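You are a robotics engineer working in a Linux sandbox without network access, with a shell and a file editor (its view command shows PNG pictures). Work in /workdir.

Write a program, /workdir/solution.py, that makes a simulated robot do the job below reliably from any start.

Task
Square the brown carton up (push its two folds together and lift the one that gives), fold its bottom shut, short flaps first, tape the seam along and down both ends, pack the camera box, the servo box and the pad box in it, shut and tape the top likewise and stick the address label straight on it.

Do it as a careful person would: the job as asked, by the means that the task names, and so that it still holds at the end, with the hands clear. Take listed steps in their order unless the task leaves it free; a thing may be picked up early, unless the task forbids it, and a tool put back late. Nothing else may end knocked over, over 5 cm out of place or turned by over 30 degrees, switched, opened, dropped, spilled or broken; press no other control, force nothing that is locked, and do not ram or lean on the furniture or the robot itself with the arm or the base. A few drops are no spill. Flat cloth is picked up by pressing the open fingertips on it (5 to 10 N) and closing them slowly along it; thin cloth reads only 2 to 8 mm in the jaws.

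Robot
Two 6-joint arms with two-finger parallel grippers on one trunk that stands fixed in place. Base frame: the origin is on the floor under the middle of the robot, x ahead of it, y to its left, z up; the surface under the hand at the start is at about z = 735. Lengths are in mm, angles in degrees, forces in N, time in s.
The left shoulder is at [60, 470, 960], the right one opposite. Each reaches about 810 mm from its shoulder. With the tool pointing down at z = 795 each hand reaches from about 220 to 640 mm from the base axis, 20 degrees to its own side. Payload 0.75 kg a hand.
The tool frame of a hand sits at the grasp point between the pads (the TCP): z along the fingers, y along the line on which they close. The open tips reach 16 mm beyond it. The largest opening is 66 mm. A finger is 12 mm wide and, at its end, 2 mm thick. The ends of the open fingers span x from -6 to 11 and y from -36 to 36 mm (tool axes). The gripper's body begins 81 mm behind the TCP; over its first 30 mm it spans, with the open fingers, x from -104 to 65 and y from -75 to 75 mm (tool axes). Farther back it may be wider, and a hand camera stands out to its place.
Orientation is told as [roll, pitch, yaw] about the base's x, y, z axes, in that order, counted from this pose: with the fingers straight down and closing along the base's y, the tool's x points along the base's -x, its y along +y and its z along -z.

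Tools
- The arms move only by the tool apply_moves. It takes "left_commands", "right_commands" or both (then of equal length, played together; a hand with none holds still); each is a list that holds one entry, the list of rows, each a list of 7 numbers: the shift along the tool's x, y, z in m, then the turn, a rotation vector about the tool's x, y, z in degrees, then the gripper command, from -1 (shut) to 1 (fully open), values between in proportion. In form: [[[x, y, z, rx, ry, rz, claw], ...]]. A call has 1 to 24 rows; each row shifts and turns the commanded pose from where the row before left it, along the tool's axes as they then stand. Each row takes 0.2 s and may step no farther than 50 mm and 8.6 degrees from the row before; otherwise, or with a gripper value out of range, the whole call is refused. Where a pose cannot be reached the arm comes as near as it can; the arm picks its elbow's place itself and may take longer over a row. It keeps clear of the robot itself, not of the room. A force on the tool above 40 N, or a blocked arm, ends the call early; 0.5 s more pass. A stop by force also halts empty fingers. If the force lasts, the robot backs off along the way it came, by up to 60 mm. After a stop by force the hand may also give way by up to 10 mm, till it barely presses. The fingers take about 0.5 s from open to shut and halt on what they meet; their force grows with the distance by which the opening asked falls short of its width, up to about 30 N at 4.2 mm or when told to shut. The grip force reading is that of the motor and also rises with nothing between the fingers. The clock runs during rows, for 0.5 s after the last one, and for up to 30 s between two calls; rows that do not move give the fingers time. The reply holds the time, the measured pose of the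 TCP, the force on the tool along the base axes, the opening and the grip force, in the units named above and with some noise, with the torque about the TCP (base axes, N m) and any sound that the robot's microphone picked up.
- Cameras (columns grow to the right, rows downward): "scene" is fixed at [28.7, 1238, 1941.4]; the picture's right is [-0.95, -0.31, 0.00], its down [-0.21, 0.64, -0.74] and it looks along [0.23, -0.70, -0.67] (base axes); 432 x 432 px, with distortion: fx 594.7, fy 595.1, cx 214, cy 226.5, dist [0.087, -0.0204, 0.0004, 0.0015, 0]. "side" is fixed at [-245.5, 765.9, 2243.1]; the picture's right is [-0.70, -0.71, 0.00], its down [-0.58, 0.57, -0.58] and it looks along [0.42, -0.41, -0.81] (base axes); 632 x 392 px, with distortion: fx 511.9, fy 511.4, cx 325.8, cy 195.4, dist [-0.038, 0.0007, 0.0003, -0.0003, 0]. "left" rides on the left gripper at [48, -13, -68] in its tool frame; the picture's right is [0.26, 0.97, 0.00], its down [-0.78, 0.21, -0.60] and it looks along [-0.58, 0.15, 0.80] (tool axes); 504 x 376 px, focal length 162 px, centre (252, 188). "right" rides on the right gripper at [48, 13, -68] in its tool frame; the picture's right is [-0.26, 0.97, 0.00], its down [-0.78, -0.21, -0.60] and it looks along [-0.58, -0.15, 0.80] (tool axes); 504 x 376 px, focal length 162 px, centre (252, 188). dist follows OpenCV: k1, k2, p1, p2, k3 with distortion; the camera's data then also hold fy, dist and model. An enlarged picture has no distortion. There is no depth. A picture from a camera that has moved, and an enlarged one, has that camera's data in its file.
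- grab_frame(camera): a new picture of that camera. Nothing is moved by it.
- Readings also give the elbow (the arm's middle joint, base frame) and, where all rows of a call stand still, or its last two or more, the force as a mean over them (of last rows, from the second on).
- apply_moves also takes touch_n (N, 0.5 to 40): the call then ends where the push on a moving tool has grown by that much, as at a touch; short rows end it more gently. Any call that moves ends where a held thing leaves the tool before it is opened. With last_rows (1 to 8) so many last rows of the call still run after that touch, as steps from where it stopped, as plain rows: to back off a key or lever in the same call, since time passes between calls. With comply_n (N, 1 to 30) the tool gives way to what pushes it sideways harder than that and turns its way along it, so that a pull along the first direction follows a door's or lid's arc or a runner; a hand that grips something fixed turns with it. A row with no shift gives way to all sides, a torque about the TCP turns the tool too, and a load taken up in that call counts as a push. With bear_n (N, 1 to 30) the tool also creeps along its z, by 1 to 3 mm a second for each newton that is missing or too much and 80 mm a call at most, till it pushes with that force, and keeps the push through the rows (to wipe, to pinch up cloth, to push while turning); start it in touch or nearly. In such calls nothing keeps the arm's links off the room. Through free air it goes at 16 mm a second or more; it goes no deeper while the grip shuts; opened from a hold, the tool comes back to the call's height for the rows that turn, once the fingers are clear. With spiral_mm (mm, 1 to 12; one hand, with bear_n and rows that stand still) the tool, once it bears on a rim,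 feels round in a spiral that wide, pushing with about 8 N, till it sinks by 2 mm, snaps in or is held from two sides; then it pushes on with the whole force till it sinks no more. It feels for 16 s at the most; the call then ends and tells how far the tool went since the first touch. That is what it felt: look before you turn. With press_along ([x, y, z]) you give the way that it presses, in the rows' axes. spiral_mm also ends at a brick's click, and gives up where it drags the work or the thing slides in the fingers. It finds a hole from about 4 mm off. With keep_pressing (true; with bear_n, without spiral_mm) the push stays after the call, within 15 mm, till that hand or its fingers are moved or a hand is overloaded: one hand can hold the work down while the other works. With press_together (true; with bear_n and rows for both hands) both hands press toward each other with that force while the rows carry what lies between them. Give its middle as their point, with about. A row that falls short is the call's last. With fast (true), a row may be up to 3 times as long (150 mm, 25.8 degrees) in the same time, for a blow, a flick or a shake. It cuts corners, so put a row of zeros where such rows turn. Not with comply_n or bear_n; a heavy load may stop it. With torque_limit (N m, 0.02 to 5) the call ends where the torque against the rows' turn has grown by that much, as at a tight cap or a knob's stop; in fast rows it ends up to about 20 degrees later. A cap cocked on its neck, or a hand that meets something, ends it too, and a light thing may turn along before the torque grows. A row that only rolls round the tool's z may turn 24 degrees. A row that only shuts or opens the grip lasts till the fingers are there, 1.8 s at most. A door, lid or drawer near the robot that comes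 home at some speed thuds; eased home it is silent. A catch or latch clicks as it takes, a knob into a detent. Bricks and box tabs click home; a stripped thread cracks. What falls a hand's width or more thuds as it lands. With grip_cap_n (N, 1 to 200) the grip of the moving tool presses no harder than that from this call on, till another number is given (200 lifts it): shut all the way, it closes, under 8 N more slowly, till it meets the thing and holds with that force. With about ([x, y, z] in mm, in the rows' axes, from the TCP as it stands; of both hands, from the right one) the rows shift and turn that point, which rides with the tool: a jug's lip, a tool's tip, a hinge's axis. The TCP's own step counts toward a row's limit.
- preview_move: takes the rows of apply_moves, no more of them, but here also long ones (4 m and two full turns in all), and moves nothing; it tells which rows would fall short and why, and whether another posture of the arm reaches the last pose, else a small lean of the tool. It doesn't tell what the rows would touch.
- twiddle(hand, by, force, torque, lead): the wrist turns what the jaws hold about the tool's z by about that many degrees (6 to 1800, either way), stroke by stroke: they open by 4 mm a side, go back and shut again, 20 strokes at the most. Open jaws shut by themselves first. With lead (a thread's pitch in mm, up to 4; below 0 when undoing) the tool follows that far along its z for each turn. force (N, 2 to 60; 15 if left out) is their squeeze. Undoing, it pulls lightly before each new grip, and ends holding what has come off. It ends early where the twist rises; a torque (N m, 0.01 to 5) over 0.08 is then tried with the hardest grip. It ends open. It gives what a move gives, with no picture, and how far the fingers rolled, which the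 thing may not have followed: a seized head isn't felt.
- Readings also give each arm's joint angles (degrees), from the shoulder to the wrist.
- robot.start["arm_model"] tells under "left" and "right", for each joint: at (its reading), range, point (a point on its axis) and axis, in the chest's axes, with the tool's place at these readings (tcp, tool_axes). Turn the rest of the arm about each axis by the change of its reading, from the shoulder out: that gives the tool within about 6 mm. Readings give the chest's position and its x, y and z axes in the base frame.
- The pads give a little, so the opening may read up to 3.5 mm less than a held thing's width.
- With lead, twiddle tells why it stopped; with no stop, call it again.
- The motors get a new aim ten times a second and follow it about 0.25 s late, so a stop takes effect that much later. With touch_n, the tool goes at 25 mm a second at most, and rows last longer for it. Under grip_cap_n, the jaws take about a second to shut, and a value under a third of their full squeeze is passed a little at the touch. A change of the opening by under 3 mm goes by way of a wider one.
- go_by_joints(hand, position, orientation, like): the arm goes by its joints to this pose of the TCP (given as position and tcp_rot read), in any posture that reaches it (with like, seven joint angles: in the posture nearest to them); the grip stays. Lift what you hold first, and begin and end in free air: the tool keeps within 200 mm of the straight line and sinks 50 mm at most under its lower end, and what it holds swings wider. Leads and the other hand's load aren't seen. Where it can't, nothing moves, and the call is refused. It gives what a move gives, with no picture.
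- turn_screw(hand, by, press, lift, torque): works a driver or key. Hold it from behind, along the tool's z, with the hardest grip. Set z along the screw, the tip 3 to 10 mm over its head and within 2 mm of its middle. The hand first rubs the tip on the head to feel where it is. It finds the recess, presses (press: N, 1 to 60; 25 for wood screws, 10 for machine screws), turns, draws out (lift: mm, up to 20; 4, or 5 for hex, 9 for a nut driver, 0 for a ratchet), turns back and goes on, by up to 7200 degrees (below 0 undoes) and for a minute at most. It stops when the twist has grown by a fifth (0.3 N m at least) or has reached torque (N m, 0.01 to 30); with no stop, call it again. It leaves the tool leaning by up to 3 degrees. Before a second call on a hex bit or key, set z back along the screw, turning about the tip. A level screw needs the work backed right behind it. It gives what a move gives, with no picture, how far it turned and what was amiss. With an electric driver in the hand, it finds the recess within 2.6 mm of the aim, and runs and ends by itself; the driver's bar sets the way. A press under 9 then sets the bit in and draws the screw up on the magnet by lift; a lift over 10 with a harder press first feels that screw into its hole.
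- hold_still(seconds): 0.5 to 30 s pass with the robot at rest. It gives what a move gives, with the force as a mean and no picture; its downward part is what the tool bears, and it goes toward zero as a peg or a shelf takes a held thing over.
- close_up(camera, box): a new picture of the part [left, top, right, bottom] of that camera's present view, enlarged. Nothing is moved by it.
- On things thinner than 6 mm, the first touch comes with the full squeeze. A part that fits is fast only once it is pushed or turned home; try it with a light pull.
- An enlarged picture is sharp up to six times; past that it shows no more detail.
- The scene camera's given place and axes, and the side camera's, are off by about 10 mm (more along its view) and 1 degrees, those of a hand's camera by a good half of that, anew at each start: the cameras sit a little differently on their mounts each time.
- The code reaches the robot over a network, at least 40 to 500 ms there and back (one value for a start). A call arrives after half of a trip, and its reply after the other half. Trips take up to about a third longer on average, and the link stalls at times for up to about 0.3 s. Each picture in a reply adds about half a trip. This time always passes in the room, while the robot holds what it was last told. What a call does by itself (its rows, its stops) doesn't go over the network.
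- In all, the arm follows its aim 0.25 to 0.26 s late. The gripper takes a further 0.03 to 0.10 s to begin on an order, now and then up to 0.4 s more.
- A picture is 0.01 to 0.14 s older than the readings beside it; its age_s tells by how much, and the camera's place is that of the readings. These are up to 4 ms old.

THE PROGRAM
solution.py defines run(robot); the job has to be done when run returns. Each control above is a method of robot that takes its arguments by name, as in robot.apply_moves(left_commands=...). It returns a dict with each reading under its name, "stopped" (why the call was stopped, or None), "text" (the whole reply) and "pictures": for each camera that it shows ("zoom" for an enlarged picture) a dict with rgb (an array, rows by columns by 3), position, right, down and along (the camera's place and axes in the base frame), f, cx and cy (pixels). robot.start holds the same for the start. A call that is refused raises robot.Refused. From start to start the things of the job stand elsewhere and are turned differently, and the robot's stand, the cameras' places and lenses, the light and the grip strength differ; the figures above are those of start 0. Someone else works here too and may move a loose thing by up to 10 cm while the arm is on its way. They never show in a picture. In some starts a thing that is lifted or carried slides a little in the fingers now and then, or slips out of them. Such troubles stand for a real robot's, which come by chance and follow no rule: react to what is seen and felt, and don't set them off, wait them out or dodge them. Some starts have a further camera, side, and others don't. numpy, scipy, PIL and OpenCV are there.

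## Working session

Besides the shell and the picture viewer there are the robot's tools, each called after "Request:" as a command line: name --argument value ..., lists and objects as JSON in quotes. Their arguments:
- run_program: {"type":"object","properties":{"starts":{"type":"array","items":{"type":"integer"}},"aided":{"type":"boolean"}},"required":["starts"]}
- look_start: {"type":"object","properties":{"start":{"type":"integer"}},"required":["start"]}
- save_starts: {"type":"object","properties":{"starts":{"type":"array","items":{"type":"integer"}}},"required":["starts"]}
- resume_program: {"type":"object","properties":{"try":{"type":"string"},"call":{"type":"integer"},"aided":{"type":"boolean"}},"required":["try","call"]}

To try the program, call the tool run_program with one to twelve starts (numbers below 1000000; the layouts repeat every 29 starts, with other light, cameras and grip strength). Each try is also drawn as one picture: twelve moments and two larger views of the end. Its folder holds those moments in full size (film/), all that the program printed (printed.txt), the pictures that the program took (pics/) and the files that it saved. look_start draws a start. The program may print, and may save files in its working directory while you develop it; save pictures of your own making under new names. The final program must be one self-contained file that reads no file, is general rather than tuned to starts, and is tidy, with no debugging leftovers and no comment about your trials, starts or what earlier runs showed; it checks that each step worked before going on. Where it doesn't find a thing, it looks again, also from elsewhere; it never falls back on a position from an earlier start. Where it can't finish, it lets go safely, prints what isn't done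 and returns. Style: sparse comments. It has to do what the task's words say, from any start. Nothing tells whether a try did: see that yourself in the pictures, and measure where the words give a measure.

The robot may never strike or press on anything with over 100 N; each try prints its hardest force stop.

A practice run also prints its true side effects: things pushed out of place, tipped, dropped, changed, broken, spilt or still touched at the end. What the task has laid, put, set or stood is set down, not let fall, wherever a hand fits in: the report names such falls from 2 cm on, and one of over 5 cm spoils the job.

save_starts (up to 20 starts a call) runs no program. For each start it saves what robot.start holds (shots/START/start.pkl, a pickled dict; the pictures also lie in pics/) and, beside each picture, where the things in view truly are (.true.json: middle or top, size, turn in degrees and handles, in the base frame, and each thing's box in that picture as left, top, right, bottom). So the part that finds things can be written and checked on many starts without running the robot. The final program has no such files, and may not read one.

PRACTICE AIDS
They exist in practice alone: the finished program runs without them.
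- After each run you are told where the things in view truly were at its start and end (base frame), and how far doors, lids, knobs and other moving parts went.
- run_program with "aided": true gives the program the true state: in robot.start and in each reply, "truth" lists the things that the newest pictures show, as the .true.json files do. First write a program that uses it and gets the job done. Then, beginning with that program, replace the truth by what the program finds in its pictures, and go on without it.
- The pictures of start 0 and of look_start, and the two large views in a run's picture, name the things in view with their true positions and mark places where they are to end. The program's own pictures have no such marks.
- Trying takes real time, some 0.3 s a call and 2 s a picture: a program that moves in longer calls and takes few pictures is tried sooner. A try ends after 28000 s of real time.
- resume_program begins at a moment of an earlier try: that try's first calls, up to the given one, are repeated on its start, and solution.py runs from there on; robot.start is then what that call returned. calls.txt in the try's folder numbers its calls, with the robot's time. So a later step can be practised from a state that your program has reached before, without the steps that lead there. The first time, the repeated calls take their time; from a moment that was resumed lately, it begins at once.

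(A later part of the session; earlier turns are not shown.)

```bash
cd /workdir; cat dev/src/d_poses.py dev/src/e_plan.py
```

```text
# ---------------------------------------------------------------- the bench

class Kind(NamedTuple):
    """A loose thing: its shape for each way it may lie, its bulk, its origin's height and the hand on its side."""
    shapes: list
    bulk: list
    z: float
    look: Look
    yaws: range
    hand: str


def box_kind(name, length, width, height):
    flat = [upright(block(length, width, height, 5), 0, 0, 0)]
    on_edge = [upright(block(length, height, width, 5), 0, 0, (width - height) / 2)]
    return Kind([flat, on_edge], flat, TABLE + height / 2, BOX_LOOKS[name], range(0, 180, 12), LEFT)


FLAT = placed(lying_carton((0, 0, 0, 2)), np.eye(3), -TABLE * EZ)
KINDS = {'carton': Kind([FLAT], [upright(block(377, 253, 12, 25), 75, 0, 6)], TABLE, FLAT_LOOK, range(-176, 0, 8), LEFT),
         'tape gun': Kind([GUN_RED], GUN_BODY, GUN_HEIGHT, GUN_LOOK, range(-180, 180, 10), RIGHT),
         'label': Kind([LABEL], FEEDER, LABEL_HEIGHT, LABEL_LOOK, range(-90, 90, 10), RIGHT),
         **{name: box_kind(name, *size) for name, size in BOXES.items()}}


def put(parts, frame):
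    return placed(parts, frame.R, frame.at())


class Bench:
    """The room that things take up. Till it is mapped, the table counts as full."""

    def __init__(self):
        self.field, self.edge = None, None
        self.bulk = {'robot': STAND,
                     'unknown': [upright(block(800, 1500, 90, 100), 600, 0, 780),
                                 upright(block(400, 1500, 300, 100), 790, 0, 880)]}

    def map(self, views):
        """Where no view shows the table and no known thing lies, something stands that rises away from its foot."""
        del self.bulk['unknown']
        table = GRID + TABLE * EZ
        votes = sum(blue(view.colours(table)) * (1 if view.camera in SIDE else 2) for view in views)
        profile = np.median(votes[:, np.abs(GRID[0, :, 1]) < 450], axis=1)
        self.edge = GRID[(profile > .35 * profile.max()).argmax(), 0, 0]
        taken = (votes < 2) & (self.gap(table + 15 * EZ) > 25) & (GRID[..., 0] > self.edge + 20)
        taken = ndimage.binary_opening(taken, iterations=2, border_value=1)
        height = taken * np.minimum(25 + 2 * CELL * ndimage.distance_transform_edt(taken), 280)
        self.field = ndimage.distance_transform_edt(height[::2, ::2, None] <= np.arange(0, 400, 2 * CELL), 2 * CELL)

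    def gap(self, points, *ignored):
        gaps = distance([part for name, parts in self.bulk.items() if name not in ignored for part in parts], points)
        if self.field is None:
            return gaps
        cells = np.moveaxis(points - GRID[0, 0] - TABLE * EZ, -1, 0) / (2 * CELL)
        return np.minimum(gaps, ndimage.map_coordinates(self.field, cells, order=1, mode='nearest') - CELL)


# ---------------------------------------------------------------- poses

def resting(hand):
    return Pose(hand, vec(330, 320 * SIDE[hand], 1040), aim(vec(.05, -.76 * SIDE[hand], -.65), -EX))


def lookout(hand, x=340, y=340):
    return Pose(hand, vec(x, y * SIDE[hand], 1020), aim(leaning(EX, 15), -EX))


def inspecting(rim):
    """The right hand where it sees the carton's top and far end."""
    p = rim.at(215, -150, 130)
    return Pose(RIGHT, p, aim(rim.at(80, 0, -40) - p, -EX))


def calibration_postures(hand, target, gap):
    """Postures of wide variety that look at the target, each followed by the one nearest to it."""
    random, found = np.random.default_rng(0), []
    while len(found) < 12:
        p = vec(random.uniform(280, 520), target[1] + SIDE[hand] * random.uniform(-120, 380), random.uniform(880, 1030))
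        z = unit(target - p + vec(*random.normal(0, 50, 2), 0))
        pose = Pose(hand, p, aim(z, level(random.uniform(0, 360))))
        q = postures(pose)[int(random.random() < .3)]
        if z[2] < -.35 and min(headroom(q), abs(q[4]) - 4, q[2] - 20) > 10 and gap(hand_points(pose)).min() > 25:
            found.append(q)
    ordered = [postures(lookout(hand))[0]]
    while found:
        ordered.append(found.pop(int(np.argmin([norm(q - ordered[-1]) for q in found]))))
    return ordered[1:]


def pressing(hand, point, force=0, jaw=0):
    """Fingertips on a level surface, the hand leaning toward its shoulder."""
    away = level(heading(point - shoulder(hand)))
    R = within_reach(fingertip(hand, point, aim(leaning(away, 10), -away)), limit=575).R
    return fingertip(hand, point, R, EZ, jaw, force)


def dragging(flat, up, force=0):
    return [pressing(hand, flat.at(along, 0, top + up), force) for hand, along, top in ((LEFT, -60, 9), (RIGHT, 190, 12.5))]


def stopping(flat, hand, angle, inward=0, climb=30):
    """The fingertip that keeps the carton from sliding; it climbs as the wall next to it rises."""
    share = np.clip((angle - 40) / 45, 0, 1)
    R = aim(leaning(flat.e, 25 + 18 * share), -flat.w * SIDE[hand])
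    along, up = climb * share * level(angle)[:2]
    return fingertip(hand, flat.at(inward - LONG / 2 + along, 0, .5 + up), R, EZ)


def lifting(flat, hand, angle, off=0):
    """The fingertip under the wall that ends in the fold that gives."""
    radial, normal = flat.e * cos(angle) + EZ * sin(angle), flat.e * sin(angle) - EZ * cos(angle)
    R = aim(leaning(-flat.e, 30 + 35 * np.clip((angle - 45) / 90, 0, 1)), flat.e)
    return fingertip(hand, flat.at(LONG / 2 + 5, 0, CARD) + 140 * radial + (CARD + off) * normal, R, normal)


def straddling(flat, hand, slant, angle, force=0, off=0):
    """The fingertips on either side of the tube's upper corner, parting as it widens, pressing along its wall."""
    radial, outward = (flat.e * cos(a) + EZ * sin(a) for a in (angle, angle / 2))
    rise, half_gap, _ = turn(angle / 2 * EZ) @ vec(-22, -CARD, 0)
    point = flat.at(LONG / 2, 0, CARD) + SHORT * radial + (rise + off) * outward
    back, jaw = flat.w * SIDE[hand], 4 * round(-half_gap / 2)
    return fingertip(hand, point, aim(-outward - slant * back, back), jaw=jaw)._replace(push=-force * radial)


def shearing(flat, hand, angle, up, force=0):
    """The fingertips on the wall that lies on top, where they do not tip the tube."""
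    point = flat.at(SHORT * cos(angle) + 55, 0, 2 * CARD + SHORT * sin(angle) + up)
    return fingertip(hand, point, aim(leaning(flat.e, 30), -flat.w * SIDE[hand]), EZ, 0, force)


def clamping(middle, roll, gap, force=0):
    """Both open hands against the short walls, rolled about the carton's length."""
    poses = []
    for hand in SIDE:
        inward = middle.e * SIDE[hand]
        R = turn(roll * middle.e) @ aim(leaning(inward, 63), EZ * SIDE[hand])
        poses.append(fingertip(hand, middle.at() - (LONG / 2 + CARD + gap) * inward, R, -inward, 66, force))
    return poses


def tucking(rim, hand, inside, up, lean=12):
    """The fingertips at the short flap on the hand's side, so far inside of its hinge and above it."""
    inward = rim.e * SIDE[hand]
    point = rim.at(0, -8 * (rim.z == RIM_UPRIGHT), up - CARD) - (END - inside) * inward
    return within_reach(fingertip(hand, point, aim(leaning(inward, lean), -rim.w)), rim.e, 590)


def on_long_flap(rim, hand, R, angle, radius, face):
    """A fingertip on the outer (1) or inner (-1) face of the long flap on the hand's side."""
    inward = -rim.w * SIDE[hand]
    radial, normal = inward * sin(angle) + EZ * cos(angle), face * (EZ * sin(angle) - inward * cos(angle))
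    return fingertip(hand, rim.at() - FLANK * inward + radius * radial + 2 * normal, R, normal)


def folding(rim, angle, radius=55):
    return [on_long_flap(rim, LEFT, aim(leaning(level(rim.yaw - 40), 50), -EZ), angle, radius, 1),
            on_long_flap(rim, RIGHT, aim(leaning(level(rim.yaw + 70), 30), EZ), angle, radius, 1)]


def spreading(rim, angle, radius=52):
    axes = {hand: aim(leaning(-rim.w * SIDE[hand], 10), level(rim.yaw + x)) for hand, x in ((LEFT, -90), (RIGHT, 105))}
    return [within_reach(on_long_flap(rim, hand, R, angle, radius, -1)) for hand, R in axes.items()]


def pinching(rim, angle, off, jaw):
    """The left hand at the free edge of the long flap on its side."""
    flap = turn(angle * rim.e)
    return Pose(LEFT, rim.at(-60, FLANK) + (56.5 + off) * flap @ EZ, flap @ aim(leaning(rim.e, 50), -EZ), jaw)


def flipping(middle, roll, tilt, gap, force=0):
    """The left fingertips as a pivot on one long wall, the open right hand turning the other."""
    w, reach = middle.w, SHORT / 2 + CARD + gap
    pivot = aim(leaning(level(middle.yaw - 65), 54), -middle.e)
    crank = turn((roll + 20) * w) @ aim(leaning(w, 90 - tilt), EZ)
    return [fingertip(LEFT, middle.at(0, reach), pivot, w, 0, force),
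            fingertip(RIGHT, middle.at(0, -reach), crank, -w, 66, force)]


def on_top(rim, along, across, up):
    return rim.at(along, across, CARD / 2 + up)


def holding(rim, up, force=0):
    """The open left hand on both long flaps."""
    return fingertip(LEFT, on_top(rim, -45, 0, up), aim(leaning(level(rim.yaw - 10), 27), -EZ), EZ, 66, force)


def steadying(rim, up, force=0):
    """The left fingertips on the top, beside the tape."""
    return dabbing(rim, 28, 48, up, force)


class Grip(NamedTuple):
    """A held thing's axes and origin in the tool's frame."""
    R: np.ndarray
    p: np.ndarray

    def pose(self, hand, R, origin, jaw=None):
        """The hand's pose that gives the thing these axes and this origin."""
        tool = R @ self.R.T
        return Pose(hand, origin - tool @ self.p, tool, jaw)

    def slid(self, x, z, pitch, twist=0):
        R = turn(vec(0, pitch, twist))
        return Grip(R @ self.R, R @ self.p + vec(x, 0, z))


GUN_GRIPPED = Grip(GUN_IN_HAND, -GUN_IN_HAND @ GUN_GRIP)
GUN_WEIGHT = 4.2
# The roller's stations: along the carton, above its top, and the gun's lean.
FAR_END, NEAR_END = (145, -50, -30), (-125, -50, 56)
CUTTING = (-145, -50, 48), (-160, -50, 38), (-175, -50, 30), (-190, -50, 24), (-205, -50, 20), (-220, -35, 15), (-230, -10, 10)
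WRIST_OVER = vec(25, -5, 105, -25, 10, -20)


def sag(grip):
    """How far the gun's nose has tilted down in the fingers."""
    return heading(grip.R[::2, 0])


def laying_down(rest, grip, share, up=0):
    """The upright hand, with the gun's nose on the table and a share of its sag about the fingertips still left."""
    back = turn(sag(grip) * EY)
    true = Grip(back @ grip.R, back @ (grip.p - TIP) + TIP)
    nose, down = true.p + true.R @ GUN_NOSE - TIP, true.pose(RIGHT, rest.R, rest.at(up=up))
    return down.moved(down.R @ (nose - turn(-share * max(sag(grip), 0) * EY) @ nose))


def rolling(rim, grip, along, up, lean, push=ZERO, twist=0):
    """The gun upright with its roller's axis at a place over the seam; twist makes up for the pads' give."""
    ahead = rim.e * sin(lean) - EZ * cos(lean)
    R = np.c_[ahead, np.cross(ahead, rim.w), -rim.w]
    pose = grip.pose(RIGHT, R, on_top(rim, along, 0, up) - R @ GUN_ROLLER)
    return pose._replace(R=turn(-twist * rim.w) @ pose.R, push=push)


def carried_points(pose, grip, parts):
    return edge_points(placed(placed(parts, *grip), pose.R, pose.p))


# A box's inner face along the carton, its middle across it, and the hand's lean away from the nearer wall.
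SEATS = {'camera box': (5, 10, 0), 'servo box': (-7.5, -36.5, 10), 'pad box': (-9, 41.5, -10)}
FLOOR = TABLE + 2 * CARD


def box_grips(name):
    lean, height = turn(SEATS[name][2] * EY), BOXES[name][2]
    tools = [lean @ DOWN @ turn(roll * EZ) for roll in (0, 180)]
    return [Grip(tool.T, -tool.T @ vec(0, 0, height / 2 + 1)) for tool in tools]


def packing(rim, name, grip, width):
    """From over the carton's side down to the box's seat."""
    face, across, _ = SEATS[name]
    along, seat = face + np.sign(face) * width / 2, FLOOR + BOXES[name][2] / 2 + .5 - rim.z
    places = (-15, 120, 105), (-10, 0, 95), (.4 * along, .6 * across, seat + 62), (along, across, seat + 46), (along, across, seat)
    return [within_reach(grip.pose(LEFT, turn((rim.yaw + 90) * EZ), rim.at(*place)), limit=594) for place in places]


def peering(rim):
    return within_reach(Pose(LEFT, rim.at(-10, 0, 115), turn((rim.yaw + 90) * EZ) @ DOWN, 66))


LABEL_SEAT = 0, -32
# The fingertips' way from the label's seat: along, up, lean and opening.
LAYING = ((-22, 130), (-22, 80), (-25, 55), (-34, 37, 55), (-37, 24, 52), (-38, 18, 50), (-38, 17, 50, 10),
          (-60, 18, 50), (-72, 24, 50), (-72, 80, 50))


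def label_seat(rim):
    return rim.shifted(*LABEL_SEAT)._replace(z=rim.z + CARD / 2)


def label_pinch(label, roll, along, up, lean=58, jaw=None):
    """The right hand at the near edge of a label, its jaws above and below it."""
    R = aim(leaning(label.e, lean) * cos(40) + label.w * sin(40), label.w) @ turn(roll * EZ)
    return fingertip(RIGHT, label.at(along, 0, up), R, jaw=jaw)


def peeling(label, roll):
    """To the label's edge and away with it; near the robot's stand, the hand comes in more steeply."""
    lean = max((58, 46, 36, 28), key=lambda a: min(4, distance(STAND, hand_points(label_pinch(label, roll, -62, 0, a))).min()))
    places = (-75, 70, lean, 24), (-62, 0, lean), (-40, 0, lean), (-60, 12, lean), (-80, 60, lean), (-80, 130)
    return [label_pinch(label, roll, *at) for at in places]


def dabbing(rim, along, across, up, force=0):
    point = on_top(rim, along, across, up)
    R = within_reach(fingertip(LEFT, point, aim(leaning(level(rim.yaw - 60), 34), -EZ)), limit=580).R
    return fingertip(LEFT, point, R, EZ, 0, force)


# ---------------------------------------------------------------- planning

def lack(value, wanted):
    return np.maximum(wanted - value, 0)


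def overreach(poses, limit=588):
    return max(lack(limit, norm(wrist_reach(pose))) for pose in poses)


DRIFT = 9  # how far sliding and folding push the carton to the left


def gripping(gun, up=0):
    return GUN_GRIPPED.pose(RIGHT, gun.R, gun.at(up=up), 40)


def overload(*poses):
    """By how many N m the right shoulder, holding the gun, passes what it lifts with ease."""
    loads = []
    for pose in poses:
        q = postures(pose)[0]
        p, R, axes, pivots = chain(RIGHT, q)
        loads.append(6.3 * levers(RIGHT, q)[1] + torques(axes, pivots, p + 60 * R[:, 0], -GUN_WEIGHT * EZ)[1])
    return lack(10.15, max(loads))


def gun_rests(bench, gun, shifts, turns):
    """Places for the gun near a given one, their costs, and the points that gun and hand take up at each."""
    rests, costs, points = [], [], []
    for far, way, yaw in [(0, 0, 0), *product(shifts, range(-150, -29, 30), turns)]:
        rest = Frame(*(gun.at() + far * level(way))[:2], gun.yaw + yaw, gun.z)
        rests.append(rest)
        points.append(np.vstack([hand_points(gripping(rest)), edge_points(put(GUN_BODY, rest))]))
        crowding = lack(bench.gap(points[-1], 'carton', 'tape gun', *BOXES).min(), 8) + lack(rest.x, bench.edge + 40)
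        costs.append((far > 0) * (4 + .1 * far + .1 * abs(yaw) + 3 * crowding))
    return rests, np.array(costs), np.array(points)


def plan_station(bench, gun):
    """Where the carton is to stand for taping and packing, and where the gun is to rest beside it."""
    rests, costs, points = gun_rests(bench, gun, (20, 36, 60, 85), (0, -10, 10))
    costs += [50 * overload(gripping(rest)) for rest in rests]
    envelope, plans = [upright(block(LONG + 2 * CARD, SHORT + 2 * CARD, 220, 100), 0, 0, -70)], []
    for x, y, slant in product(range(385, 446, 10), range(-70, 21, 10), (-4, -1, 2)):
        high = Frame(x, y, heading(vec(x, y, 0) - shoulder(RIGHT)) - 90 + slant, RIM_BOTTOM_UP)
        low = high._replace(z=RIM_UPRIGHT)
        near_end, far_end = rolling(low, GUN_GRIPPED, *NEAR_END), rolling(low, GUN_GRIPPED, *FAR_END)
        swept = np.vstack([carried_points(far_end, GUN_GRIPPED, GUN_BODY), hand_points(far_end)])
        beside = costs + 2 * lack(distance(put(envelope, high), points).min(1), 15)
        cost = (50 * overload(near_end, far_end) + .25 * overreach([Pose(LEFT, low.at(31, 10, -60), DOWN)], 594)
                + 2 * lack(x, bench.edge + 72) + lack(bench.gap(swept, 'carton', 'tape gun', *BOXES).min(), 15)
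                + .01 * abs(x - 400) + .1 * abs(slant))
        plans.append((cost + beside.min(), high.shifted(0, -DRIFT), rests[beside.argmin()]))
    return min(plans)[1:]


def plan_return(bench, home):
    """Where the gun can be left beside the finished carton, as near as may be to where it lay at first."""
    rests, costs, points = gun_rests(bench, home, (18, 28, 38), (0, -10, 10, 20))
    return rests[np.argmin(costs + 3 * lack(distance(bench.bulk['carton'], points).min(1), 15))]


def squaring_poses(flat):
    middle = flat._replace(z=TABLE + CARD + SHORT / 2)
    return ([stopping(flat, LEFT, 25, -15), stopping(flat, LEFT, 92, -5, 5), lifting(flat, RIGHT, 3).moved(32 * flat.e)]
            + [lifting(flat, RIGHT, angle) for angle in (3, 90)] + [straddling(flat, RIGHT, 0, 92)] + clamping(middle, 36, 0))


def flat_sweep(flat, goal):
    """The room for sliding the flat carton to a goal and for the wall that leans out as it is squared."""
    leaning_wall = put([upright(block(50, 253, 20, 25), -135, 0, 40)], goal)
    return [part for t in (0, .33, .67, 1) for part in put(KINDS['carton'].bulk, flat.toward(goal, t))] + leaning_wall


def plan_flat(bench, flat):
    """Where the flat carton can be squared; its present place, if that will do."""
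    boxes, plans = [part for name in BOXES for part in bench.bulk[name]], []
    for goal in [flat] + [Frame(*place) for place in product(range(370, 471, 20), range(30, 241, 15), (-90, -80))]:
        poses = squaring_poses(goal)
        outline = edge_points(flat_sweep(flat, goal)[1:])
        hands = np.vstack([hand_points(pose) for pose in poses])
        cost = (overreach(poses, 585) + lack(goal.x, bench.edge + 95) + 2 * lack(10, abs(goal.yaw + 84))
                + lack(bench.gap(outline, 'carton', 'robot', *BOXES).min(), 12)
                + lack(bench.gap(hands, 'carton', *BOXES).min(), 12)
                + .15 * lack(distance(boxes, np.vstack([outline, hands])).min(), 15)
                + 3 * (goal != flat) + .02 * norm(goal.at() - flat.at()))
        plans.append((cost, goal))
    return min(plans)[1]


def plan_box(bench, name, place, station, keep_out):
    """The nearest place for a box that is out of the way, in easy reach and can be slid to."""
    solid = bench.bulk[name][0][0]
    radius, outline = norm(solid.half[:2]), edge_points(put([upright(solid, 0, 0, 0)], place))[::4] - place.at()
    shifts = np.array([ZERO] + [far * level(way) for far, way in product(range(25, 201, 15), range(0, 360, 12))])
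    goals = place.at() + shifts
    reach = norm((goals - shoulder(LEFT))[:, :2], axis=1)
    room = [bench.gap((place.at() + t * shifts)[:, None] + outline, name).min(1) for t in (0, .25, .5, .75, 1)]
    cost = (lack(580, reach) + lack(reach, 250) + lack(goals[:, 0], bench.edge + radius)
            + lack(norm((goals - station.at())[:, :2], axis=1), 235)
            + 3 * lack(np.min(room[1:], 0), min(8, room[0][0])))
    if keep_out:
        cost += lack(distance(keep_out, goals[:, None] + outline).min(1), 12)
    cost[1:] += 4 + .04 * norm(shifts[1:], axis=1) + .4 * lack(room[-1][1:], 30) + .3 * lack(555, reach[1:])
    return Frame(*goals[cost.argmin()][:2], place.yaw, place.z)
```

```bash
cd /workdir; sed -n 1,400p dev/src/f_job.py
```

```text
# ---------------------------------------------------------------- the job

MIDDLE = vec(480, 0, TABLE)
OPEN, TUCKED, SPRUNG, SHUT = (0, 0, 0, 0), (0, 86, 0, 86), (50, 88, 50, 88), (90, 90, 90, 90)
SPREAD = -48, 0, -48, 0
SLIPS = (0, 0), (0, -12), (0, 12), (5, -25), (10, -38), (18, -50)


class Workplace(Body):
    """Finds things and gets about between them."""

    def __init__(self, robot):
        super().__init__(robot)
        self.bench, self.places, self.held = Bench(), {}, {}
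        self.carton, self.shear, self.flaps = None, 2, OPEN
        self.carton_views = []

    def approach(self, *path):
        """Brings a hand to the first pose of a path, in the posture that suits all of it."""
        hand, jaw = path[0].hand, 66 if path[0].jaw is None else path[0].jaw
        if hand in self.held:
            raise Trouble(f'the {hand} hand is not free')
        if jaw < self.arms[hand].jaw:
            self.jaws(hand, jaw)
        self.travel(hand, easiest_posture(path)[1], self.bench.gap)
        if jaw > self.arms[hand].jaw:
            self.jaws(hand, jaw)

    def approach_both(self, *legs):
        for path in zip(*legs):
            self.approach(*path)

    def rest(self, *hands):
        for hand in hands or SIDE:
            self.approach(resting(hand))

    def note(self, name, place):
        self.places[name] = place
        self.bench.bulk[name] = put(KINDS[name].bulk, place)
        return place

    def spot(self, name, views, guess=None):
        """A thing's place, near the guess or else anywhere; None if the views do not show it."""
        kind = KINDS[name]

        def shape(x, parts=kind.shapes[0]):
            return put(parts, Frame(*x, kind.z))

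        if guess is None:
            allowed = self.bench.gap(GRID + (kind.z + 5) * EZ, name, 'unknown') > 5
            guess = search(views, shape, kind.look, kind.yaws, vec(*MIDDLE[:2], kind.z), allowed)
            allowed &= norm(GRID[..., :2] - guess[:2], axis=-1) < 60
            guess = search(views, shape, kind.look, kind.yaws, vec(*guess[:2], kind.z), allowed)
        for parts in kind.shapes:
            x, support = fit(views, lambda x: shape(x, parts), kind.look, guess[:3], (15, 15, 10))
            within = np.vstack([.6 * solid.points @ axes.T + middle for solid, axes, middle in shape(x, parts)])
            if any(kind.look.colour(view.colours(within)).mean() > .15 for view in compress(views, support > .5)):
                return Frame(*x, kind.z)

    def find(self, name, views=None):
        """Looks where the thing was last seen, then all over the table, then from other places."""
        hand, known = KINDS[name].hand, self.places.get(name)
        place = known and self.spot(name, self.look(known.at(), 320 if name == 'carton' else 190, [hand]), known)
        place = place or self.spot(name, views or self.look(MIDDLE, 750, [hand]))
        for x, y in (340, 340), (300, 500), (440, 200), (300, 150), (480, 440):
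            if not place:
                self.approach(lookout(hand, x, y))
                place = self.spot(name, self.look(MIDDLE, 750, [hand]))
        if not place:
            raise Trouble(f'the {name} is nowhere to be seen')
        return self.note(name, place)

    def come_near(self, name, path_to):
        """Hovers at a thing till it is seen to be still there; path_to gives the hand's poses for a place."""
        for _ in range(4):
            place = self.places[name]
            path = path_to(place)
            self.approach(*path)
            if self.find(name).near(place, 10, 8) and norm(self.arms[path[0].hand].goal.p - path[0].p) < 5:
                return self.places[name]
        raise Trouble(f'the {name} does not stay put')

    def fit_carton(self, shape, guesses, spread, height):
        """The best fit from the guesses at the carton's state, of which the first is the likeliest."""
        place, near = self.carton[:3], self.carton._replace(z=height).at()
        for strayed in False, True:
            if strayed:
                self.approach_both([lookout(hand, 300, 440) for hand in SIDE])
            views = self.look(near, 300)
            if strayed:
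                yaws, around = self.carton.yaw + np.arange(-60, 61, 10), norm(GRID - near * (1, 1, 0), axis=-1) < 160
                place = search(views[2:] or views, lambda x: shape(vec(*x, *guesses[0])), CARTON_LOOK, yaws, near, around)
            fits = [fit(views, shape, CARTON_LOOK, (*place, *guess), spread, (28, 16, 8, 4, 2.5)) for guess in guesses]
            scores = [support.sum() - .005 * np.abs(x[3:] - guess).sum() for (x, support), guess in zip(fits, guesses)]
            x, support = fits[np.argmax([scores[0] + .1, *scores[1:]])]
            if np.sort(support)[-2:].mean() > .35:
                self.bench.bulk['carton'], self.carton_views = shape(x), views
                return x
        raise Trouble('the carton is not as it should be')

    def locate_lying(self, *shears):
        x = self.fit_carton(lying_carton, [[shear] for shear in shears], (20, 20, 8, 15), TABLE + 70)
        self.carton, self.shear = Frame(*x[:3]), x[3]
        return self.carton

    def locate(self, *states):
        """The standing carton's rim; states are the flap angles that it may have."""
        rim = self.carton.z
        x = self.fit_carton(lambda x: standing_carton(x, rim), [(90, *flaps) for flaps in states or [self.flaps]],
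                            (15, 15, 6, 1.5, 8, 8, 8, 8), rim - 40)
        self.carton, self.flaps = Frame(*x[:3], rim), x[4:]
        return self.carton

    def review(self):
        """Sees how the carton lies or stands after a mishap."""
        if self.carton.z > TABLE:
            self.locate(self.flaps, OPEN, TUCKED, SPRUNG, SHUT, SPREAD)
            return
        self.locate_lying(self.shear, 2, 45, 90, 135)
        if sin(self.shear) < .4:
            self.find('carton')

    def come_to_carton(self, *paths):
        """Brings each hand to the beginning of its path, and sees that the carton is still where it was."""
        was = self.carton
        parts = placed(self.bench.bulk['carton'], was.R.T, -was.R.T @ was.at())
        for path in paths:
            self.approach(*path)
        x, support = fit(self.look(was._replace(z=TABLE + 90).at(), 300), lambda x: put(parts, Frame(*x, was.z)),
                         CARTON_LOOK, was[:3], (15, 15, 6), (28, 16, 8, 4))
        if support.max() < .3 or not was.near(Frame(*x), 10, 4):
            self.rest()
            self.review()
            if not self.carton.near(was, 6, 3):
                raise Trouble('the carton has been moved')
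            for path in paths:
                self.approach(*path)

    def in_hand(self, hand, *models):
        """The grip on the held thing, which may have slid and tilted in the fingers; a model is a shape and its look."""
        (name, grip), view, tool = self.held[hand], self.view(hand), self.pose(hand)
        if self.opening(hand) < 12:
            raise Trouble(f'the {name} has slipped out of the fingers')
        fits = [fit([view], lambda x: placed(placed(parts, *grip.slid(*x)), tool.R, tool.p), look,
                    (along, 0, pitch, 0), (6, 3, 6, 1), (12, 8, 4, 2, 1))
                for (parts, look), (along, pitch) in product(models, SLIPS)]
        x, support = max(fits, key=lambda f: f[1][0] - .003 * abs(f[0][2]))
        if support[0] > .35 and np.abs(x[:3]).max() > 1.2:
            self.held[hand] = name, grip.slid(*x[:3])
        return self.held[hand][1]


class Job(Workplace):
    def __init__(self, robot):
        super().__init__(robot)
        self.station = self.gun_home = self.gun_rest = None
        self.overfold = 134

    def attempt(self, step, *arguments):
        for tries_left in (2, 1, 0):
            try:
                return step(*arguments)
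            except Trouble:
                self.let_go()
                if not tries_left:
                    raise
            if self.carton:
                with suppress(Trouble):
                    self.review()

    def let_go(self):
        """Backs both hands off, sets down what they hold and parks them."""
        actions = self.back_off, self.set_down, self.set_down, self.rest
        for hand, action in [*product(self.held, [self.ease_off]), *product(SIDE, actions)]:
            with suppress(Trouble):
                action(hand)

    def ease_off(self, hand):
        now = self.arms[hand].goal
        self.go(now.moved(-np.clip(2 * now.push, -12, 12)), speed=40)

    def back_off(self, hand):
        if hand not in self.held:
            now = self.arms[hand].goal
            self.go(within_reach(now.moved(45 * EZ - 25 * now.R[:, 2])), speed=80)

    def set_down(self, hand):
        name, _ = self.held.get(hand, (None, None))
        if name == 'label':
            self.lay_label()
        elif name == 'tape gun' and self.opening(hand) > 12:
            self.put_gun()
        elif name in BOXES and self.opening(hand) > 12:
            self.put_box_back()
        self.forget_load(hand)

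    def forget_load(self, hand):
        self.held.pop(hand, None)
        self.arms[hand].weight, self.arms[hand].contact = 0, TIP

    # Getting ready

    def calibrate(self):
        """Fits the errors of arms and cameras to many views of the flat carton."""
        kind = KINDS['carton']

        def shape(x):
            return put(FLAT, Frame(*x))

        for hand in SIDE:
            self.approach(lookout(hand))
        guess = search(self.look(MIDDLE, 750), shape, kind.look, kind.yaws, MIDDLE, GRID[..., 0] < 700)
        target = Frame(*guess).at(SHORT / 2)
        before, views = self.look(target, 300), []
        for hand in SIDE:
            for q in calibration_postures(hand, target, self.bench.gap):
                self.travel(hand, q, self.bench.gap)
                views.append(self.view(hand))
            self.approach(lookout(hand))
        views = before + views + self.look(target, 300)
        self.rig.values[:] = 0
        x, support = fit(views, shape, kind.look, guess, (30, 30, 8), (55, 40, 25, 12, 6, 3, 2), self.rig)
        if np.median(support) < .4 or np.abs(support[:len(before)] - support[-len(before):]).max() > .3:
            self.rig.values[:] = 0
            raise Trouble('the views of the carton disagree')
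        self.note('carton', Frame(*x))
        return views

    def survey(self):
        self.bench, self.places = Bench(), {}
        views = self.calibrate()
        overview = self.look(MIDDLE, 750)
        for name in 'tape gun', 'label', *BOXES:
            self.find(name, overview)
        self.bench.map(views + overview)
        self.gun_home = self.places['tape gun']
        self.station, self.gun_rest = plan_station(self.bench, self.gun_home)

    def nudge_gun(self):
        if self.places['tape gun'].near(self.gun_rest, 10, 6):
            return
        self.grip_gun()
        self.go(self.arms[RIGHT].goal.moved(20 * EZ), gripping(self.gun_rest, 20).opened(0), speed=50)
        self.put_gun()
        self.approach(lookout(RIGHT))

    def slide_box(self, name, keep_out=()):
        """Draws a box out of the way and into reach, with the fingertips on its top."""
        top = BOXES[name][2] / 2

        def press(place, up, force=0):
            return pressing(LEFT, place.at(up=top + up) - 7 * way, force, 26)

        for _ in range(5):
            place = self.places[name]
            goal = plan_box(self.bench, name, place, self.station, keep_out)
            if goal.near(place, 1, 1):
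                return
            way = unit(goal.at() - place.at())
            self.approach(press(place, 60), press(place, 0), press(goal, 0))
            if self.find(name).near(place, 8, 10):
                self.go(press(place, 8))
                self.go(press(place, 1), press(place, -1, 4), speed=30)
                self.go(press(goal, -1, 4), speed=60)
                self.go(press(goal, 3), press(goal, 70), speed=80)
                self.note(name, goal)
                self.jaws(LEFT, 66)
                self.find(name)

    def make_room(self):
        """Moves the boxes and the flat carton to where the work needs them."""
        for _ in range(4):
            flat = self.places['carton']
            goal = plan_flat(self.bench, flat)
            hands = [part for pose in squaring_poses(goal) for part in placed(GRIPPER + FINGERS, pose.R, pose.p)]
            for name in sorted(BOXES, key=lambda name: -self.places[name].y):
                self.slide_box(name, flat_sweep(flat, goal) + hands)
            if flat.near(goal, 10, 4):
                break
            self.approach_both(dragging(flat, 70), dragging(flat, 0), dragging(goal, 0))
            if self.find('carton').near(flat, 10, 4):
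                self.go(dragging(flat, 12))
                self.go(dragging(flat, 2), dragging(flat, -1, 6), speed=30)
                self.go(*[dragging(flat.toward(goal, t), -1, 6) for t in (.25, .5, .75, 1)], speed=60)
                self.go(dragging(goal, 3), dragging(goal, 80), speed=80)
                self.note('carton', goal)
            self.rest()
            self.find('carton')
        self.carton = self.places['carton']

    # Making the carton up

    def pry(self, hand):
        """Pushes the folds together and, if the one on this hand's side gives, lifts it."""
        self.make_room()
        flat, stop = self.carton if hand == RIGHT else self.carton.shifted(SHORT, 0, 180), OTHER[hand]
        apart = [stopping(flat, stop, 0, -18), lifting(flat, hand, 2.5).moved(30 * flat.e)]
        above = [pose.moved(55 * EZ) for pose in apart]
        squeeze = [[stopping(flat, stop, 0, 7), lifting(flat, hand, angle)] for angle in (2.5, 2.5, 7, 11, 15, 20, 25)]
        rise = [[stopping(flat, stop, angle), lifting(flat, hand, angle)] for angle in range(30, 96, 5)]
        self.approach_both(above, apart, rise[-1])
        if not self.find('carton').near(self.carton, 5, 2):
            return
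        self.go([pose.moved(10 * EZ) for pose in apart], speed=60)
        self.trim(*SIDE)
        self.go(apart, *squeeze, speed=28)
        x, support = fit(self.look(flat.at(75, 0, 30), 300), lying_carton, CARTON_LOOK, (*flat[:3], 22), (4, 4, 2, 15))
        if x[3] < 12 or support.max() < .4:
            self.go(*squeeze[:1:-1], apart, above, speed=60)
            self.rest()
            self.find('carton')
            return
        self.go(*rise, speed=80)
        self.carton = flat._replace(yaw=self.carton.yaw)
        self.wait(4)
        self.go(*rise[:3:-1], [stopping(flat, stop, 50, -20), lifting(flat, hand, 35)], speed=80)
        self.go([above[0], lifting(flat, hand, 35).moved(50 * flat.e)])
        self.rest()
        self.locate_lying(90 + 45 * SIDE[hand], 90 + 65 * SIDE[hand], 90 + 88 * SIDE[hand])

    def bend_past_square(self):
        """Bends the open tube so far that it springs back to square."""
        hand = RIGHT if self.shear < 90 else LEFT
        flat, stop, start = self.carton.shifted(0, 0, 180 * (hand == LEFT)), OTHER[hand], 90 - abs(self.shear - 90)
        slant = easiest((0, -.2, .2, .7), lambda slant: [[straddling(flat, hand, slant, a)] for a in (start - 8, 70, 92)])
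        apart = [stopping(flat, stop, start, -22, 5), straddling(flat, hand, slant, start, off=45).opened(40)]
        rise = [[stopping(flat, stop, angle, -5, 5), straddling(flat, hand, slant, angle, min(12, 1.7 * i))]
                for i, angle in enumerate(np.linspace(start, 92, 10))]
        over = [shearing(flat, stop, angle, 0, force) for angle, force in np.linspace((92, 12), (self.overfold, 5), 9)]
        away = rise[-1][0].moved(25 * EZ - 60 * flat.e)
        self.come_to_carton([apart[0].moved(50 * EZ), apart[0], rise[-1][0], away, over[0], over[-1]],
                            [apart[1].moved(20 * EZ), apart[1], rise[-1][1]])
        self.go([apart[0].moved(8 * EZ), apart[1]], speed=80)
        self.trim(stop)
        self.go(apart, [rise[0][0], rise[0][1].opened(40)], rise[0], *rise, speed=60)
        self.go(away, away.moved(150 * EZ), shearing(flat, stop, 92, 30), shearing(flat, stop, 92, 10))
        self.go(shearing(flat, stop, 92, 1), over[0], speed=30)
        self.go(straddling(flat, hand, slant, 92))
        self.jaws(hand, 66)
        self.go(straddling(flat, hand, slant, 92, off=70).opened(66), speed=80)
        self.go(*over, speed=60)
        self.wait(8)
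        self.go(*[shearing(flat, stop, angle, up) for angle, up in np.linspace((self.overfold, 0), (100, 12), 7)], speed=50)
        self.go(shearing(flat, stop, 100, 70))
        self.rest()
        self.locate_lying(90, 70, 110, self.shear)
        self.overfold = np.clip(self.overfold + (self.shear - 90) * SIDE[hand], 120, 150)

    def square(self):
        for hand in RIGHT, RIGHT, RIGHT, LEFT, RIGHT, LEFT, RIGHT, LEFT:
            if abs(self.shear - 90) < 5:
                return
            if sin(self.shear) < .4:
                self.pry(hand)
            else:
                self.bend_past_square()
        raise Trouble('the carton does not stay square')

    def check_squeeze(self):
        """Hands that have lost the carton between them come closer than they are meant to."""
        spans = [norm(left.p - right.p) for left, right in (map(self.pose, SIDE), (arm.goal for arm in self.arms.values()))]
        if spans[0] < spans[1] - 5:
            raise Trouble('the carton is not firm between the hands')

    def tip_over(self):
        middle = self.carton.shifted(SHORT / 2 * cos(self.shear))._replace(z=TABLE + CARD + SHORT / 2)
        goal = Frame(max(self.station.x, self.bench.edge + 90), self.station.y + 30, -90, RIM_BOTTOM_UP)
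        high, down = goal._replace(z=TABLE + 172), goal._replace(z=goal.z - 51)

        def clamp(frame, roll, up=0):
            return clamping(frame._replace(z=frame.z + up), roll, -3, 10)

        carry = [clamp(middle, 36, 65)] + [clamp(high, roll) for roll in (26, 6, -14, -34, -54)]
        self.come_to_carton(*zip(clamping(middle._replace(z=middle.z + 50), 36, 50), clamping(middle, 36, 25), *carry))
        self.go(clamping(middle, 36, 25), clamping(middle, 36, 8))
        self.trim(*SIDE)
        self.go(clamping(middle, 36, 0), clamp(middle, 36), clamp(middle, 36, 15), speed=30)
        self.check_squeeze()
        self.go(*carry, speed=100)
        self.carton, self.flaps = goal, OPEN
        self.go(clamp(down, -54), speed=50)
        self.go(clamping(down, -54, 0), clamping(down, -54, 15), speed=40)
        self.go(clamping(down._replace(z=down.z + 80), -30, 100))
        self.rest()

    def stand_up(self):
        """Tips the tube over so that its bottom flaps point up."""
        if self.carton.z == TABLE:
            self.locate_lying(90, 65, 115)
            self.square()
            self.tip_over()
        self.locate()

    def fold_short_flaps(self):
        """Bends each in while the other hand backs the carton, then both well past level, so that they stay down."""
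        if self.carton.z == RIM_UPRIGHT:
            self.go_to_station(20, 7)
        rim, before = self.carton, self.flaps

        def both(*at):
```

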